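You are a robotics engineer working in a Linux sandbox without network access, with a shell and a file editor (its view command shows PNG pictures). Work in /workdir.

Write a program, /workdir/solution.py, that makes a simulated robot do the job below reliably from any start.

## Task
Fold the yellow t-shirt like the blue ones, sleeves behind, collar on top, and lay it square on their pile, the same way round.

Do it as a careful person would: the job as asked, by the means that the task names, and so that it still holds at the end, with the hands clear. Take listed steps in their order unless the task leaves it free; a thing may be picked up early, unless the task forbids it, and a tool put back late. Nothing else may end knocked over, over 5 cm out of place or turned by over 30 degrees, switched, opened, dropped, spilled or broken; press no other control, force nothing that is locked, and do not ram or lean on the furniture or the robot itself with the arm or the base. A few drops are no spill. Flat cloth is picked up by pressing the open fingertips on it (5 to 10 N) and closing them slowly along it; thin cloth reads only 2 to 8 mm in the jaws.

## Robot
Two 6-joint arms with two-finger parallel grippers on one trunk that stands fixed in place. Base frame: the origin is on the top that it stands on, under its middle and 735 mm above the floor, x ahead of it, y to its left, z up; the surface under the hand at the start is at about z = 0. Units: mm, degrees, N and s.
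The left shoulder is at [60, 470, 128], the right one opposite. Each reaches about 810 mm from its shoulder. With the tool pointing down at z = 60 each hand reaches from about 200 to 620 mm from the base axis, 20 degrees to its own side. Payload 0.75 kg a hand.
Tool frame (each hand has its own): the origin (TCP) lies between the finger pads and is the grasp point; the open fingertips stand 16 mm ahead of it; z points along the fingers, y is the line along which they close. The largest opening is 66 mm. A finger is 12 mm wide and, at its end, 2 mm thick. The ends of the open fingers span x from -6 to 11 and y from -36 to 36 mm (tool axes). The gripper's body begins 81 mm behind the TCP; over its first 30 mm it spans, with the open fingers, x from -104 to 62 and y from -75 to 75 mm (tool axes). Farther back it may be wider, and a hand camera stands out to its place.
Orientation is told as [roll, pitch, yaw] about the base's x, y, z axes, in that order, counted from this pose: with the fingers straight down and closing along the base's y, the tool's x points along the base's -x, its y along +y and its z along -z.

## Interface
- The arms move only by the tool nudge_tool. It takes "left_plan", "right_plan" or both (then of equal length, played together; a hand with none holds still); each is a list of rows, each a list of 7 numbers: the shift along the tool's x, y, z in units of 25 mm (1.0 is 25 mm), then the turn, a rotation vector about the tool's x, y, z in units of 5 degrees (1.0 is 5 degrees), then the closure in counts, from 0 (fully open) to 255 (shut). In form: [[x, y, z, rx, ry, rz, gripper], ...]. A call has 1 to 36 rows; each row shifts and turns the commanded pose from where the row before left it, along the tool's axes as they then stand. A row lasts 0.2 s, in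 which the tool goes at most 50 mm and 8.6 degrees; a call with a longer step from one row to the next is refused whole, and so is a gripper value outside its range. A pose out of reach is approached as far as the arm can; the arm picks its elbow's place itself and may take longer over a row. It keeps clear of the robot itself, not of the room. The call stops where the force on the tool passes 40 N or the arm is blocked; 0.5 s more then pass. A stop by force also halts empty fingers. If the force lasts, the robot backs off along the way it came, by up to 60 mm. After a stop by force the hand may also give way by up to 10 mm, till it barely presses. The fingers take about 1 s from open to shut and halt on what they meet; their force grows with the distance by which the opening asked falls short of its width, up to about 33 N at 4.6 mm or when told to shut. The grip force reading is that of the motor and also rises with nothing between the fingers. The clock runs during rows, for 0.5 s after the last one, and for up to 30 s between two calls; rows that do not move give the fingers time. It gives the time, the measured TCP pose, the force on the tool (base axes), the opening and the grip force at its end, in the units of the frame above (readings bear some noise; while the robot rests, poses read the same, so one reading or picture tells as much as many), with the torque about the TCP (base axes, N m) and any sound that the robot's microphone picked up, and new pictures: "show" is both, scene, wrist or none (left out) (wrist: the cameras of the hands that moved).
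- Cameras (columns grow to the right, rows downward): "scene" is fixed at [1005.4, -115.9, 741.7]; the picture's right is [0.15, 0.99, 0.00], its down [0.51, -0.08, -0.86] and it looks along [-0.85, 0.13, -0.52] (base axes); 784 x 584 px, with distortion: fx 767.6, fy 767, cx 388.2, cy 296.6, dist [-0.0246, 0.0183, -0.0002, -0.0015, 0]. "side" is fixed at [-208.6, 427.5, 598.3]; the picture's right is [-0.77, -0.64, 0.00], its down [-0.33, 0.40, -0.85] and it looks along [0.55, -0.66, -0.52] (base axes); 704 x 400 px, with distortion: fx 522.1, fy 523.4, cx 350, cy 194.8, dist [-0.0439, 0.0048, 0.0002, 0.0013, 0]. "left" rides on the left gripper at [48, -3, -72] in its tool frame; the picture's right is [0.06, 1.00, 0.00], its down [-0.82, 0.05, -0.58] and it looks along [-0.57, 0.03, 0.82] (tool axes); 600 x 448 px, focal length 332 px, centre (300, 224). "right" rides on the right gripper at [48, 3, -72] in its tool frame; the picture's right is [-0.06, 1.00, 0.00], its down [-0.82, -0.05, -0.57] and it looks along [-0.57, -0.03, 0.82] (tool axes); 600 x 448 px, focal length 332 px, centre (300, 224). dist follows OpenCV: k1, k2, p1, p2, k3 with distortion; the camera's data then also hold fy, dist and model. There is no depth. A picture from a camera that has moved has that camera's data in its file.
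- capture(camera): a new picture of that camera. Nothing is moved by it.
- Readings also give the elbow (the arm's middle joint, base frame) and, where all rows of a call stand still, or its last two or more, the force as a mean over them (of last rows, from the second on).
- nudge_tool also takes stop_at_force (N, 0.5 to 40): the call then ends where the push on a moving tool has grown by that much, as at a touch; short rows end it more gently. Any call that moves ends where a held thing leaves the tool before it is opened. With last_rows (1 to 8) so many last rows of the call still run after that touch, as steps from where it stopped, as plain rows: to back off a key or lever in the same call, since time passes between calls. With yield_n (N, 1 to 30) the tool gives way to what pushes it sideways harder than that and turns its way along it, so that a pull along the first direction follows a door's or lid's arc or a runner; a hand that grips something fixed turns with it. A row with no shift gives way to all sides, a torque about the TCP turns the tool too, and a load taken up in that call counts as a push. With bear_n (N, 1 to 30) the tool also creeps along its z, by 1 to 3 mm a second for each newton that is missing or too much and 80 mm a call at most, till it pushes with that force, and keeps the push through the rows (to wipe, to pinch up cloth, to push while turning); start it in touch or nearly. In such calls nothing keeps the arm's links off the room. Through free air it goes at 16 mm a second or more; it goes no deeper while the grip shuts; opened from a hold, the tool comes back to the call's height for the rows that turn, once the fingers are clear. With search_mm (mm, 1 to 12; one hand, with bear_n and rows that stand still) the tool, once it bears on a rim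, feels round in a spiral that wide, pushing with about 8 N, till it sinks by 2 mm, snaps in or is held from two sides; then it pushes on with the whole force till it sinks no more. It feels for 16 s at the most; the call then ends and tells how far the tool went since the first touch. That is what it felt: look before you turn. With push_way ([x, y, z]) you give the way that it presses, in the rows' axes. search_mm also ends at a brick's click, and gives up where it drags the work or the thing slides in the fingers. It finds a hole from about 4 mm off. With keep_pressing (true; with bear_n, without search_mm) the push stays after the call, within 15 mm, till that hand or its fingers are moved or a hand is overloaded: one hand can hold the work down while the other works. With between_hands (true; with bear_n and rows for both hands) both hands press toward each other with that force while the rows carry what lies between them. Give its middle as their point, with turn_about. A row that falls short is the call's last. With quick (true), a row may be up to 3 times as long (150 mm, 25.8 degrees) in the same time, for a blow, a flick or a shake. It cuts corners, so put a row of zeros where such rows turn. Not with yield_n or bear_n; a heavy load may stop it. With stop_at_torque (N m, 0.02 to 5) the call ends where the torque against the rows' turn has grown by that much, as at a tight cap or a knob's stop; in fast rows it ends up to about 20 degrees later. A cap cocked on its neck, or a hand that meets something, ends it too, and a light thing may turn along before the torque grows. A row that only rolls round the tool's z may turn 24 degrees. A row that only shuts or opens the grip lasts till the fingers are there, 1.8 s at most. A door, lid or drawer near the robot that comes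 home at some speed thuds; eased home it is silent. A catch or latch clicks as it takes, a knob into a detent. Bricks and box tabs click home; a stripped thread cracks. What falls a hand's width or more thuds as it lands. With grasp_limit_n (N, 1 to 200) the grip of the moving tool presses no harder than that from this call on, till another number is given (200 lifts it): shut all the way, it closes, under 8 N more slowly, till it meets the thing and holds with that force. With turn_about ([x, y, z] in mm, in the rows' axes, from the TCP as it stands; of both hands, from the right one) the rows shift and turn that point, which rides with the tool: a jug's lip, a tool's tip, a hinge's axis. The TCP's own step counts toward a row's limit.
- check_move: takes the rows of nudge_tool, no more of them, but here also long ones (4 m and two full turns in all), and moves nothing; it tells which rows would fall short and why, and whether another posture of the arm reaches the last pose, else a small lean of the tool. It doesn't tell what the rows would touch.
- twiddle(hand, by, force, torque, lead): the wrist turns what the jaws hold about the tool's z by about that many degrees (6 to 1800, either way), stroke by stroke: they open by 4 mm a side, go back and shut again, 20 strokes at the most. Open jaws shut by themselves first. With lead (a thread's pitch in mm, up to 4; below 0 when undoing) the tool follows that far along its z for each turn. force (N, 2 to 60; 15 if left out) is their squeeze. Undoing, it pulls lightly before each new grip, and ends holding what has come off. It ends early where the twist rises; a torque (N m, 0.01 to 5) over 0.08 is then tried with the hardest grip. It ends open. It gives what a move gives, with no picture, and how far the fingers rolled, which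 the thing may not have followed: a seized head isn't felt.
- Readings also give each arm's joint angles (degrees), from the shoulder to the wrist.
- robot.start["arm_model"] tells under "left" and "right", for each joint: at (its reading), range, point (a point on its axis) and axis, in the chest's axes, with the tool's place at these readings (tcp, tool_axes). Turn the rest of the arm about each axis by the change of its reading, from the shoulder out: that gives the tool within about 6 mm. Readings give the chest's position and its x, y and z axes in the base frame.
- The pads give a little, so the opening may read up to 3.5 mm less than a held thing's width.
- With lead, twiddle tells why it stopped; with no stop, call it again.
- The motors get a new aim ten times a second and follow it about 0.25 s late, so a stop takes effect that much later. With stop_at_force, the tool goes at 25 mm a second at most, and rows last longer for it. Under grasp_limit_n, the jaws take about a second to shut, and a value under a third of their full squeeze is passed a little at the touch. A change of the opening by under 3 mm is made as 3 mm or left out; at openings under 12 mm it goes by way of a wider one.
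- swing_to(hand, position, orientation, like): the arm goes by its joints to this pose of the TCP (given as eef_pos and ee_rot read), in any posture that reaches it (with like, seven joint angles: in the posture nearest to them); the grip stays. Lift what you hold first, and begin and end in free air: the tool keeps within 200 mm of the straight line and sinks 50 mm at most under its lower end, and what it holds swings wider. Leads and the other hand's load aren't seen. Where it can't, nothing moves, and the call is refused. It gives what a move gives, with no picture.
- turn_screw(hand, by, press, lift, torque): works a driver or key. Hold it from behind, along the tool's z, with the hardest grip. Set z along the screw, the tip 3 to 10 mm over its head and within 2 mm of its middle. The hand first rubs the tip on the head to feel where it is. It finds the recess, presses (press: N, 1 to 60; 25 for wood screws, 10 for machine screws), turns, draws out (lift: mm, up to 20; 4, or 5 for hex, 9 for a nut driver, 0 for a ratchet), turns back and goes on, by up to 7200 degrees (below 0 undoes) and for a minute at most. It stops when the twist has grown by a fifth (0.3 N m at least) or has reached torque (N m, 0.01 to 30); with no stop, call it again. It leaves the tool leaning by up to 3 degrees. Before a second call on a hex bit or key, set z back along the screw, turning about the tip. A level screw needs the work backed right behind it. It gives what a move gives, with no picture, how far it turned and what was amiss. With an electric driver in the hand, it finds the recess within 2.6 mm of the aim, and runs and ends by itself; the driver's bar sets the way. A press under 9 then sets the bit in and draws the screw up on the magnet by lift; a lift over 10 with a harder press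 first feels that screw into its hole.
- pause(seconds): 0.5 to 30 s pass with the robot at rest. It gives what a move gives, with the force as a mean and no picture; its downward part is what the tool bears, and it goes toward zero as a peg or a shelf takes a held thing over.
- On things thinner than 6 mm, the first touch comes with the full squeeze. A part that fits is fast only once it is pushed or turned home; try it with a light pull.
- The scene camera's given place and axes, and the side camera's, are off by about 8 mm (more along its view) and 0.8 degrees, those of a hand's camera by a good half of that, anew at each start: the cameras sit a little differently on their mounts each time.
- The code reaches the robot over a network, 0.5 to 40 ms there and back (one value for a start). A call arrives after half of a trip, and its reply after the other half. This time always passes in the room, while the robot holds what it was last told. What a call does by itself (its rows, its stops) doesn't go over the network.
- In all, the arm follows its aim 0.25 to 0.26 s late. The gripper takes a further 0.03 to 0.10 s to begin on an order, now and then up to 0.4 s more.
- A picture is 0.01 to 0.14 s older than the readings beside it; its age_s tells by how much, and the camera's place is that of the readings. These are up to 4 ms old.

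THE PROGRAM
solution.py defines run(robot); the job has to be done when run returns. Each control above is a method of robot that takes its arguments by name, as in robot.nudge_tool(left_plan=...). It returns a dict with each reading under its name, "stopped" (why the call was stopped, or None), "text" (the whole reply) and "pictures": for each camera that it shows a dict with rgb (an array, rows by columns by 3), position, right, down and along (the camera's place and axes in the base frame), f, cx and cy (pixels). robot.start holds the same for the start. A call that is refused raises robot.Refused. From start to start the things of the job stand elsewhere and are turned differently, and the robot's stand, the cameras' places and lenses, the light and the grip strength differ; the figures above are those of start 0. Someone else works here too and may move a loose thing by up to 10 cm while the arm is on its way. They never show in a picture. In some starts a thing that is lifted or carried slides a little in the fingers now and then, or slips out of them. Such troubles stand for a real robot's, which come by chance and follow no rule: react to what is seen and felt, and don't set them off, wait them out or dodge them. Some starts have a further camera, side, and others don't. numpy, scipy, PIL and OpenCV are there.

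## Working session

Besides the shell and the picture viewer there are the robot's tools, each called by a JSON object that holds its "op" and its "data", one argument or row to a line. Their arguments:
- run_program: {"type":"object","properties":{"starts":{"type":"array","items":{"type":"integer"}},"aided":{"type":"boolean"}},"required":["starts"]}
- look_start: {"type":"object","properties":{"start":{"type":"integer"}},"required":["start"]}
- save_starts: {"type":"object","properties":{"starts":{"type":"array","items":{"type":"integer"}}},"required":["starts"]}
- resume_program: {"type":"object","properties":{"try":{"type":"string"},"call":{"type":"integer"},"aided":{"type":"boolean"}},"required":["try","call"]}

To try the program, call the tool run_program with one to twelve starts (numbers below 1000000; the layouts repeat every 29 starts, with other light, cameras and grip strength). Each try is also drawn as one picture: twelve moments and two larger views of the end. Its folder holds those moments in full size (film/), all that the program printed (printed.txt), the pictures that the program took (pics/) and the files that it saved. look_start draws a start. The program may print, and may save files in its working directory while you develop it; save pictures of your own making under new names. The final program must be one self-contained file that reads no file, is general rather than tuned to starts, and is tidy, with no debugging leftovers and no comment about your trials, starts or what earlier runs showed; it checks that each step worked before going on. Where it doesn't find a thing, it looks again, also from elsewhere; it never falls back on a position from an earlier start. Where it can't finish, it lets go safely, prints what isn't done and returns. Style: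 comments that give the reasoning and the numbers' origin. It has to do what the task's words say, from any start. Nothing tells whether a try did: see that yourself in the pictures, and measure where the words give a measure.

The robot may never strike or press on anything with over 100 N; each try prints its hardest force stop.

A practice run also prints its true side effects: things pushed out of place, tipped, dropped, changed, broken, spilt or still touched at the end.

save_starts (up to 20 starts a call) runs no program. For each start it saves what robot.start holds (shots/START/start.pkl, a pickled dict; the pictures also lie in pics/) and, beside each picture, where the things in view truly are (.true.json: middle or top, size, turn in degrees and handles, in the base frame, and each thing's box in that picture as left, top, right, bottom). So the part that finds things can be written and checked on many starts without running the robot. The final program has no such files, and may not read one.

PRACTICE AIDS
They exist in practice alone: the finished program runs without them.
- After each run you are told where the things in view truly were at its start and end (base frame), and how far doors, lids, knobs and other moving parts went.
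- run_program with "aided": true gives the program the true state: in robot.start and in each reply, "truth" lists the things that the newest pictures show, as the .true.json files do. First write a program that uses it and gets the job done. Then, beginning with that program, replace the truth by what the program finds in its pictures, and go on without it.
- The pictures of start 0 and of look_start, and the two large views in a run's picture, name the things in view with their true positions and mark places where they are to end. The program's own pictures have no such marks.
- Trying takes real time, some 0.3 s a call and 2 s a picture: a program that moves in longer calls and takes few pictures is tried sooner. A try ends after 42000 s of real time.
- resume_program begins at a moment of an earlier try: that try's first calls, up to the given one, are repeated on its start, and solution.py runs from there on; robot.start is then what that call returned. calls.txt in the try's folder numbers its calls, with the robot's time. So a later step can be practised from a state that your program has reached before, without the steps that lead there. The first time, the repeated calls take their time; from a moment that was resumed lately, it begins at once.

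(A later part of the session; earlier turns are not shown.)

```bash
cd /workdir && ls src dev runs | head -80 && wc -l src/*.py dev/*.py && cat dev/e7.py
```

```text
dev:
_all.py
ba0.py
ba1.py
ba2.py
crop.py
design.py
design2.py
e1.py
e2.py
e3.py
e4.py
e5.py
e6.py
e7.py
fake.py
harness.py
lay.py
lib0.py
load.py
mk.sh
mont.py
sheet0.py
t1.py
t2.py
tab.py
zoom.py

runs:
003_start3
004_start10
005_start10
006_start10
006_start26
006_start4
006_start8
007_start0
007_start1
007_start10
007_start13
007_start20
007_start21
007_start24
007_start26
007_start3
007_start4
007_start8
007_start9
008_start0
008_start1
008_start10
008_start20
008_start21
008_start4
009_start1
009_start11
009_start15
009_start19
009_start20
009_start4
010_start0
010_start1
010_start10
010_start11
010_start13
010_start19
010_start20
010_start26
010_start3
010_start4
010_start8
010_start9

src:
a_arm.py
b_see.py
c_move.py
d_grip.py
e_spread.py
f_fold.py
   324 src/a_arm.py
   222 src/b_see.py
    96 src/c_move.py
   170 src/d_grip.py
    62 src/e_spread.py
    55 src/f_fold.py
   953 dev/_all.py
    42 dev/ba0.py
    21 dev/ba1.py
    50 dev/ba2.py
    14 dev/crop.py
    44 dev/design.py
    33 dev/design2.py
    22 dev/e1.py
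    18 dev/e2.py
    15 dev/e3.py
    17 dev/e4.py
    30 dev/e5.py
    46 dev/e6.py
    93 dev/e7.py
    20 dev/fake.py
    46 dev/harness.py
    11 dev/lay.py
    95 dev/lib0.py
    17 dev/load.py
    15 dev/mont.py
    14 dev/sheet0.py
    17 dev/t1.py
    15 dev/t2.py
    27 dev/tab.py
    18 dev/zoom.py
  2622 total
import traceback
#        stretch1 force order hemclose  pitch0 pitch1
VAR={0:(1,3,'F1',0,20,35),1:(0,5,'F2',0,0,35),3:(1,5,'F3',0,20,0),4:(1,3,'F3',45,20,35),8:(0,3,'F1',45,0,0),9:(0,5,'F2',45,20,35),10:(0,3,'F3',0,30,35),11:(1,5,'F1',0,30,35),13:(1,3,'F2',0,10,35),19:(1,5,'F3',0,10,20),20:(0,3,'F2',45,20,20),26:(1,5,'F1',45,20,35)}
def look(robot,eyes,tag):
    views=eyes.survey(); vdump('v_'+tag,views); snap(robot,tag,()); return views
MID=np.array([330.,0]); LINE=np.array([0,1.]); FOLD=95.
def spread(robot,arms,table,grips,opening,by_hem,dirs,tag,force):
    depth=BODY_LENGTH-(15 if by_hem else 60); best=None
    for order in (grips,grips[::-1]):
        G=dict(zip(HANDS,order)); d=G['left'][0]-G['right'][0]; w=np.linalg.norm(d)
        if d[1]<-0.3*w: continue
        S={}
        for h,(xy,cl) in G.items():
            cl=near_bearing(cl,bearing(d)-90,180); S[h]=approach(xy,cl)+[stop(xy,70,cl)]
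        guess=BODY_WIDTH-30 if by_hem else 400 if force else w
        spot=lay_spots(table,guess,depth,dirs,by_hem)[0][1]
        for st in [hanging_stops(MID,LINE,w if by_hem or not force else 300,depth+30,0),hanging_stops(MID,LINE,guess,depth+30,0)]+laying_stops(spot,guess,depth,50):
            for h in HANDS: S[h].append(st[h])
        p=Plan(S,table); log('plan',p.cost)
        if best is None or p.cost<best.cost: best=p
    log('pinch',pinch(arms,best,opening))
    best.follow(arms,5)
    w=pull_taut(arms,470,force) if force else w; log('taut',w); snap(robot,tag+'taut',('scene','side'))
    w-=4
    c,spot=lay_spots(table,w,depth,dirs,by_hem)[0]; log('spot',c,spot.origin,bearing(spot.v))
    tp=tips(arms); S={h:[stop(tp[h],tp[h][2],0)] for h in HANDS}
    for st in laying_stops(spot,w,depth,50):
        for h in HANDS: S[h].append(st[h])
    p=Plan(S,table,{h:arms.joints(h) for h in HANDS}); log('plan',p.cost)
    p.follow(arms,4); let_go(arms,p)
    return spot
def hem_grips(cs,r,bite=24):
    e=unit(cs[1]-cs[0]); n=across(e)*np.sign(across(e)@(r.mean(0)-cs[0])); opening=bite+10
    return [(c+s*e*15+n*(bite-opening/2),bearing(n)) for c,s in zip(cs,(1,-1))],opening
def best_plan(table,ways,spacing=25):
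    ps=[Plan(dict(zip(hs,ways)),table,spacing=spacing) for hs in itertools.permutations(HANDS,len(ways))]
    p=min(ps,key=lambda p:p.cost); log('plans',[round(q.cost) for q in ps]); return p
def fold_way(F,L,side,part,hemclose):
    if part=='hem':
        c=L[np.argmax(L@[side,-1.2])]
        p=c+[-side*15,7] if not hemclose else c+np.array([-side,1])*9; cl=bearing(F.place((-side*np.sin(np.radians(hemclose)),np.cos(np.radians(hemclose))))-F.origin); z=10
    else:
        M=L[(L[:,1]>ARMPIT-20)&(L[:,1]<410)]; u=(M[:,0]*side).max(); M=M[M[:,0]*side>u-18]; v=M[:,1].mean()
        p=M[np.abs(M[:,1]-v).argmin()]-[side*7,0]; cl=bearing(F.u); z=14
    log('fold',side,part,p)
    return folding_stops(F.place(p),F.place((2*side*FOLD-p[0],p[1])),cl,z)
def do(arms,p,opening=34):
    log('pinch',pinch(arms,p,opening)); p.follow(arms,-3); p.settle(arms,4); let_go(arms,p,24)
def job(robot,arms,eyes):
    stretch,force,order,hemclose,pitch0,pitch1=VAR[START]; log('VAR',VAR[START])
    views=look(robot,eyes,'0'); table=Table(table_limits(views),Pile(views))
    m=footprint(views,'shirt',3); r=rim(m); D=np.linalg.norm(r[:,None]-r,axis=2); i,j=np.unravel_index(D.argmax(),D.shape)
    d=unit(r[j]-r[i]); grips=[(r[i]+d*11,bearing(d)+90),(r[j]-d*11,bearing(d)+90)]
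    near=list(range(-50,51,10)); far=list(range(130,231,10)); dirs=near if table.pile.frame.origin[1]>0 else far
    spot=spread(robot,arms,table,grips,40,False,near+far,'a',force*stretch)
    r=rim(footprint(look(robot,eyes,'1'),'shirt',3)); L=spot.local(r)
    spot=spread(robot,arms,table,*hem_grips([r[np.argmax(L@[s,1.2])] for s in (-1,1)],r),True,dirs,'b',force)
    m=footprint(look(robot,eyes,'2'),'shirt',3); F,miss=fit_flat(m,spot); log('rms',np.sqrt((miss**2).mean()))
    if np.sqrt((miss**2).mean())>9:
        r=rim(m); L=spot.local(r)
        spot=spread(robot,arms,table,*hem_grips([r[np.argmax(L@[s,-1.2])] for s in (-1,1)],r),True,dirs,'c',force)
        m=footprint(look(robot,eyes,'2b'),'shirt',3); F,miss=fit_flat(m,spot); log('rms',np.sqrt((miss**2).mean()))
        if np.sqrt((miss**2).mean())>14: return
    todo={'F1':[[(-1,'hem')],[(1,'hem')],[(-1,'sl')],[(1,'sl')]],'F2':[[(-1,'sl')],[(-1,'hem')],[(1,'sl')],[(1,'hem')]],'F3':[[(-1,'sl'),(-1,'hem')],[(1,'sl'),(1,'hem')]]}[order]
    touched=set(); n=0
    while todo:
        step=todo.pop(0); L=F.local(rim(m))
        p=best_plan(table,[fold_way(F,L,s,part,hemclose) for s,part in step])
        if p.cost>300 and len(step)>1: todo=[[x] for x in step]+todo; continue
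        do(arms,p); touched|={s for s,_ in step}; n+=1
        m=footprint(look(robot,eyes,f'3{n}'),'shirt',4)
        O=FLAT_OUTLINE; F,miss=fit_flat(m,F,O[(np.abs(O[:,0])<80)|~np.isin(np.sign(O[:,0]),list(touched))]); log('frame',F.origin,bearing(F.v))
    L=F.local(rim(m)); ways=[]; top=L[:,1].max()
    for side in (-1,1):
        c=L[np.argmax(L@[side,-1.2])]; p=c+[-side*17,8]
        ways.append(folding_stops(F.place(p),F.place((p[0],top-22-8)),bearing(F.v),22))
    do(arms,best_plan(table,ways,35),36)
    m=footprint(look(robot,eyes,'4'),'shirt',10); L=F.local(rim(m))
    pv=eyes.inspect(table.pile.frame.origin); vdump('v_pile',pv); pile=Pile(pv); log('pile',pile.frame.origin,bearing(pile.frame.v),pile.width,pile.length,pile.height); table=Table(table.limits,pile)
    mid=(L[:,0].max()+L[:,0].min())/2; v0=L[np.abs(L[:,0]-mid)<20][:,1].min(); length=L[:,1].max()-v0; log('packet',np.ptp(L[:,0]),length)
    xy=F.place((mid,v0+10)); cl=bearing(F.v); P=pile.frame; cl2=near_bearing(bearing(-P.v),cl); H=pile.height; D=length-20; end=-length/2+12
    way=approach(xy,cl,pitch0,3)+[stop(xy+F.v*40,90,cl,0,1.),stop(xy+F.v*150,D+40,cl),stop(P.place((0,end+D+50)),H+D+30,cl2),stop(P.place((0,end+D+10)),H+D-15,cl2,0,1.),
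        stop(P.place((0,end+40)),H+45,cl2,-pitch1,FIRM),stop(P.place((0,end)),H+12,cl2,-pitch1,FIRM),stop(P.place((0,end-20)),H+45,cl2,-pitch1,1.),stop(P.place((0,end-20)),H+HOVER,cl2,-pitch1)]
    p=best_plan(table,[way],30); h=list(p.paths)[0]
    log('pinch',pinch(arms,p,44)); snap(robot,'tpinch',(h,))
    p.follow(arms,5); snap(robot,'thang',('scene','side'))
    p.follow(arms,6); snap(robot,'tover',('scene','side'))
    p.follow(arms,-3); p.settle(arms,4); snap(robot,'tlaid',(h,'scene','side')); let_go(arms,p,30)
    vdump('v_5',eyes.inspect(P.origin)); snap(robot,'end',('scene','side'))
def run(robot):
    robot,arms,eyes=setup(robot)
    try: job(robot,arms,eyes)
    except Exception: log(traceback.format_exc())
```

```bash
cd /workdir && cat src/d_grip.py src/e_spread.py src/f_fold.py
```

```text
# ----------------------------------------------------------- fingertip paths

SHUT = 255
LOOSE, FIRM, EXACT = 0.3, 4.0, 100.0       # how closely a stop's closing direction and pitch are kept


def stop(xy, z, closing, pitch=0.0, firmness=LOOSE):
    """A point on a path of the fingertips. The fingers close along the compass bearing
    closing; with a pitch they also point that way, by so many degrees from straight down."""
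    return np.array([xy[0], xy[1], z, closing, pitch, np.log(firmness)])


def stop_axes(closing, pitch):
    return turn(Z, closing - 90) @ turn(X, pitch) @ FINGERS_DOWN


# How the tool may depart from a stop's axes to reach it: lean (about the closing direction,
# which keeps both tips level), pitch and roll, each with the hand either way round.
TILTS = (-70, -57, -45, -34, -24, -15, -7, 0, 7, 15, 24, 34, 45, 57, 70)
DEPARTURES = np.array(list(itertools.product(TILTS, TILTS, (-50, -25, 0, 25, 50))), float)
DEPARTURE_AXES = [turn(Y, DEPARTURES[:, 0]) @ turn(X, DEPARTURES[:, 1]) @ turn(Z, DEPARTURES[:, 2] + flip)
                  for flip in (0, 180)]
IMPOSSIBLE = 1000.0
FENCE_OUT, FENCE_UP = 70.0, 300.0


def short_of(value, wanted):
    return np.maximum(wanted - value, 0)


def postures(hand, point, table, other_arm):
    """The best joint angles that bring the fingertips to a stop, and their costs."""
    found = []
    for departure in DEPARTURE_AXES:
        axes = stop_axes(*point[3:5]) @ departure
        q = inverse(hand, point[:3] - TIP * axes[..., 2], axes)
        cost = (DEPARTURES / 30) ** 2 @ [0.6, np.exp(point[5]), np.exp(point[5])]
        # Near a straight elbow the joints' friction reads as tens of newtons and stops the arm.
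        cost += (short_of(q[:, 2], 55) / 15) ** 2 + (short_of(slack(q), 12) / 6) ** 2 + IMPOSSIBLE * (slack(q) < 3)
        best = np.argsort(cost)[:160]
        found.append((q[best], cost[best]))
    q, cost = (np.concatenate(column) for column in zip(*found))
    balls = arm_balls(hand, q)[:, 1:-5]
    room, over_table = gap(balls, np.vstack([table.balls, other_arm])), (balls[..., 2] - balls[..., 3]).min(1)
    # Furniture or a railing may stand close by, so low down the arm stays over the table.
    fenced = np.maximum(table.inside(balls[..., :2]) + FENCE_OUT, balls[..., 2] - FENCE_UP) - balls[..., 3]
    room = np.minimum(room, fenced.min(1))
    cost += (short_of(room, 35) / 10) ** 2 + (short_of(over_table, 12) / 6) ** 2
    return q, cost + IMPOSSIBLE * ((room < 5) | (over_table < 0))


def cheapest_path(hand, points, table, other_arm, start):
    """One posture for each point, chosen for the whole path at once (dynamic programming),
    so that no wrist joint runs into its end with the cloth in the hand."""
    stages = [postures(hand, point, table, balls) for point, balls in zip(points, other_arm)]
    if start is not None:
        stages[0] = start[None], np.zeros(1)
    total, back = stages[0][1], []
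    for (before, _), (q, cost) in zip(stages, stages[1:]):
        change = (before ** 2).sum(1)[:, None] + (q ** 2).sum(1) - 2 * before @ q.T
        ways = total[:, None] + change / 20 ** 2 + IMPOSSIBLE * (change > 75 ** 2)
        back.append(ways.argmin(0))
        total = ways.min(0) + cost
    chosen = [total.argmin()]
    for pointers in back[::-1]:
        chosen.append(pointers[chosen[-1]])
    return np.array([q[i] for (q, _), i in zip(stages, chosen[::-1])]), total.min()


def tip_of(hand, q):
    p, axes = forward(hand, q)
    return p + TIP * axes[:, 2]


class Plan:
    """Joint paths that take one or both hands' fingertips through lists of stops, together.
    A hand without stops is taken to rest. start: the joint angles at the first stops, if given."""

    def __init__(self, stops, table, start=None, spacing=40.0):
        self.stops = {hand: np.array(way) for hand, way in stops.items()}
        lengths = np.max([np.linalg.norm(np.diff(way[:, :5] * [1, 1, 1, 2, 2], axis=0), axis=1)
                          for way in self.stops.values()], axis=0)
        self.marks = np.r_[0, np.cumsum(np.maximum(np.ceil(lengths / spacing), 1))].astype(int)
        points = {hand: np.stack([np.interp(np.arange(self.marks[-1] + 1), self.marks, column) for column in way.T], 1)
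                  for hand, way in self.stops.items()}
        self.cost = np.inf
        for order in itertools.permutations(stops):
            other = OTHER[order[0]]
            # The hand that is planned first leaves room for an upright other hand.
            others = [np.array([[*(p[:3] + UP * up), 40] for up in (50, 110, 180)]) for p in points[other]] \
                if other in stops else [arm_balls(other, REST_POSE)] * (self.marks[-1] + 1)
            paths, cost = {}, 0.0
            for hand in order:
                paths[hand], own = cheapest_path(hand, points[hand], table, others, start and start[hand])
                others, cost = arm_balls(hand, paths[hand]), cost + own
            if cost < self.cost:
                self.paths, self.cost = paths, cost
        self.done = 0

    def follow(self, arms, upto=-1, **options):
        """Moves on to the stop of that number."""
        end = self.marks[upto]
        paths = {hand: path[min(self.done + 1, end):end + 1] for hand, path in self.paths.items()}
        self.done = end
        if not arms.play(paths, **options):
            raise Trouble(arms.state["stopped"] or "a hand fell short of its path")

    def settle(self, arms, within=2.5):
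        """Friction leaves the hands some mm short after a move; up to two more take that out."""
        goals = {hand: path[self.done] for hand, path in self.paths.items()}
        for _ in range(2):
            if max(np.linalg.norm(tip_of(h, q) - tip_of(h, arms.joints(h))) for h, q in goals.items()) > within:
                arms.play({hand: [q] for hand, q in goals.items()})


# ---------------------------------------------------------------- gripping

def closure_for(opening):
    return int(round(255 * (1 - opening / 66.0)))


HOVER = 110.0
PINCHED = 3       # the number of the stop at which a plan that begins with approach() has the cloth


def approach(xy, closing, pitch=0.0, z=0.0):
    """The stops down to a pinch."""
    return [stop(xy, z + up, closing, pitch, firmness)
            for up, firmness in ((HOVER, FIRM), (35, EXACT), (14, EXACT), (3, EXACT))]


def pinch(arms, plan, opening, force=6.0):
    """Presses the open fingertips on the cloth, as the task says, and closes them."""
    goals = {hand: plan.paths[hand][0] if hand in plan.paths else REST_POSE for hand in HANDS}
    travel(arms, goals, floor=HOVER - 10)
    ajar = {hand: closure_for(opening) for hand in plan.paths}
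    plan.follow(arms, 1, closure=ajar)
    plan.follow(arms, 2)
    plan.settle(arms)
    plan.follow(arms, PINCHED)
    arms.still(ajar, 2, bear_n=force)
    arms.still({hand: SHUT for hand in ajar}, bear_n=force)
    return {hand: arms.width(hand) for hand in ajar}


def let_go(arms, plan, opening=30.0):
    """Opens the fingers a little, so that they do not sweep the cloth, and takes them away."""
    arms.still({hand: closure_for(opening) for hand in plan.paths})
    plan.follow(arms)
    arms.still({hand: 0 for hand in plan.paths})


def tips(arms):
    return {hand: tip_of(hand, arms.joints(hand)) for hand in HANDS}


def pull_taut(arms, widest, force=3.0):
    """Draws the hands apart, in turn, until the cloth between them pulls back. Returns their distance."""
    for hand in itertools.islice(itertools.cycle(HANDS), 8):
        before = tips(arms)
        outward = unit(at(before[hand] - before[OTHER[hand]]))
        way = [float(v) for v in outward @ arms.pose(hand)[1]]
        arms.still({hand: SHUT}, 12, bear_n=force, push_way=way)
        after = tips(arms)
        apart = np.linalg.norm(after["left"] - after["right"])
        if (after[hand] - before[hand]) @ outward < 8 or apart > widest:
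            break
    return apart


# --------------------------------------------------------- opening the shirt

BODY_WIDTH, BODY_LENGTH, SPAN = 310.0, 430.0, 440.0


def reach_cost(hand, xy):
    """Upright fingers reach the table from 230 to 560 mm from the shoulder; leaning, to 700."""
    distance = np.linalg.norm(xy - shoulder(hand)[:2], axis=-1)
    return (short_of(distance, 260) / 25) ** 2 + (short_of(-distance, -560) / 45) ** 2 + IMPOSSIBLE * (distance > 700)


def lay_spots(table, width, depth, directions, by_hem):
    """Where to lay the hanging shirt, the best first: frames whose origin is where the hands
    end up, and whose v runs along the cloth that trails behind them."""
    room = table.room
    origins = np.stack(np.meshgrid(np.arange(60, 660, 10), np.arange(-300, 301, 15)), -1).reshape(-1, 1, 2)
    half = BODY_WIDTH / 2
    cloth = [(u, v) for u in np.linspace(-half, half, 7) for v in np.linspace(0, depth - 20, 8)]
    cloth += [(s * u, v) for s in (-1, 1) for u, v in ([(SPAN / 2, depth - 60), (SPAN / 2 - 40, depth - 140)]
                                                       if by_hem else [(width / 2, 0), (width / 2 - 30, 70)])]
    spots = []
    for direction in directions:
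        frame = Frame((0, 0), heading(direction))
        points = origins + frame.place(cloth)
        free = sample(room, points).min(1)
        cost = (short_of(free, 50) / 25) ** 2 + (short_of(free, 12) / 3) ** 2
        cost += (short_of(table.inside(points).min(1), 15) / 8) ** 2
        for side in (-1, 1):
            hand = "left" if side * frame.u[1] > 0 else "right"
            held = origins + frame.place([(side * width / 2, 0), (side * width / 2, depth + 20)])
            cost += reach_cost(hand, held[:, 0]) + reach_cost(hand, held[:, 1]) / 3
            cost += (short_of(np.minimum(sample(room, held[:, 0]), table.inside(held[:, 0])), 70) / 20) ** 2
            later = [(side * 85, 0), (side * 85, depth - 30)] if by_hem else [(side * half, depth - 60)]
            cost += reach_cost(hand, origins + frame.place(later)).sum(1)
        start = origins[:, 0] + frame.place((0, depth + 40))
        cost += (short_of(np.linalg.norm(start, axis=1), 80) / 10) ** 2 + (short_of(start[:, 0], 60) / 10) ** 2
        cost += (np.sin(np.radians(direction)) / 0.4) ** 2
        spots.append((cost.min(), Frame(origins[cost.argmin(), 0], frame.v)))
    return sorted(spots, key=lambda spot: spot[0])


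def near_bearing(degrees, near, period=360.0):
    return near + (degrees - near + period / 2) % period - period / 2


def hanging_stops(centre, line, width, z, closing, pitch=0.0, firmness=LOOSE):
    """One stop for each hand; line points from the right hand to the left."""
    return {hand: stop(centre + SIDE[hand] * line * width / 2, z, closing, pitch, firmness) for hand in HANDS}


def laying_stops(frame, width, depth, drag):
    """Stops that lay hanging cloth on the table. Its lower end touches down while the hands
    already move along, and they go farther than they sink, so that it is drawn out straight."""
    line = frame.u * np.sign(frame.u[1])
    closing = bearing(line) - 90
    lean = 1 if heading(closing) @ frame.v > 0 else -1
    steps = [(depth + drag, depth + 25, 0, LOOSE), (depth + drag - 50, depth - 30, 0, LOOSE),
             (45, 40, 35, 1.0), (0, 10, 35, FIRM), (-15, 45, 35, 1.0), (-15, HOVER, 20, LOOSE)]
    return [hanging_stops(frame.place((0, v)), line, width, z, closing, lean * pitch, firmness)
            for v, z, pitch, firmness in steps]


# ------------------------------------------------------------------ folding

def densely(corners, spacing=15.0):
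    """Points along a chain of straight lines."""
    return np.vstack([np.linspace(a, b, int(np.linalg.norm(np.subtract(b, a)) / spacing) + 2)
                      for a, b in zip(corners, corners[1:])])


def both_sides(points):
    return np.vstack([points, np.multiply(points, [-1, 1])])


# The flat shirt's outline without its sleeves, which may lie any way (origin: middle of the hem).
ARMPIT = 250.0
FLAT_OUTLINE = both_sides(np.vstack([densely([(0, 0), (BODY_WIDTH / 2, 0), (BODY_WIDTH / 2, ARMPIT - 40)]),
                                     densely([(125, 395), (50, BODY_LENGTH), (0, BODY_LENGTH - 14)], 8.0)]))


def signed_distance(mask):
    """Distance to a patch's edge, below zero inside it."""
    return (ndimage.distance_transform_edt(~mask) - ndimage.distance_transform_edt(mask)) * CELL


def fit_flat(mask, near=None, outline=FLAT_OUTLINE):
    """The frame in which the flat shirt's outline fits the patch best, and each point's miss."""
    distance, middle = signed_distance(mask), MAP_POINTS[mask].mean(0)
    outline = outline - [0, BODY_LENGTH / 2]
    starts = [[*near.place((0, BODY_LENGTH / 2)), bearing(near.v)]] if near else \
        [[*middle, direction] for direction in range(0, 360, 30)]

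    def misses(change, start):
        pose = start + change
        return ndimage.map_coordinates(distance, cells(Frame(pose[:2], heading(pose[2])).place(outline)).T[::-1],
                                       order=1, mode="nearest")

    fits = [(least_squares(misses, np.zeros(3), loss="soft_l1", f_scale=5.0, x_scale=[10, 10, 3], max_nfev=40,
                           args=(start,)), start) for start in np.array(starts)]
    best, start = min(fits, key=lambda fit: fit[0].cost)
    pose = start + best.x
    centre = Frame(pose[:2], heading(pose[2]))
    return Frame(centre.place((0, -BODY_LENGTH / 2)), centre.v), best.fun


def folding_stops(start, end, closing, z_end, rise=0.8, pitch=35.0):
    """Stops that pinch cloth at start and turn it over to end, along a low arch that keeps it
    just slack. Toward the end the fingers point back at the fold, so that the flap lies flat."""
    way, reach = unit(end - start), np.linalg.norm(end - start) / 2
    back = -pitch * heading(closing) @ way
    stops = approach(start, closing)
    for along, up, share in ((0.45, 0.65, 0), (1.0, 1.0, 0.2), (1.55, 0.65, 0.8)):
        stops.append(stop(start + way * reach * along, z_end + rise * reach * up, closing, back * share, 1.0))
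    return stops + [stop(end, z_end, closing, back, FIRM), stop(end + way * 12, z_end + 40, closing, back, 1.0),
                    stop(end + way * 12, HOVER, closing, back)]
```

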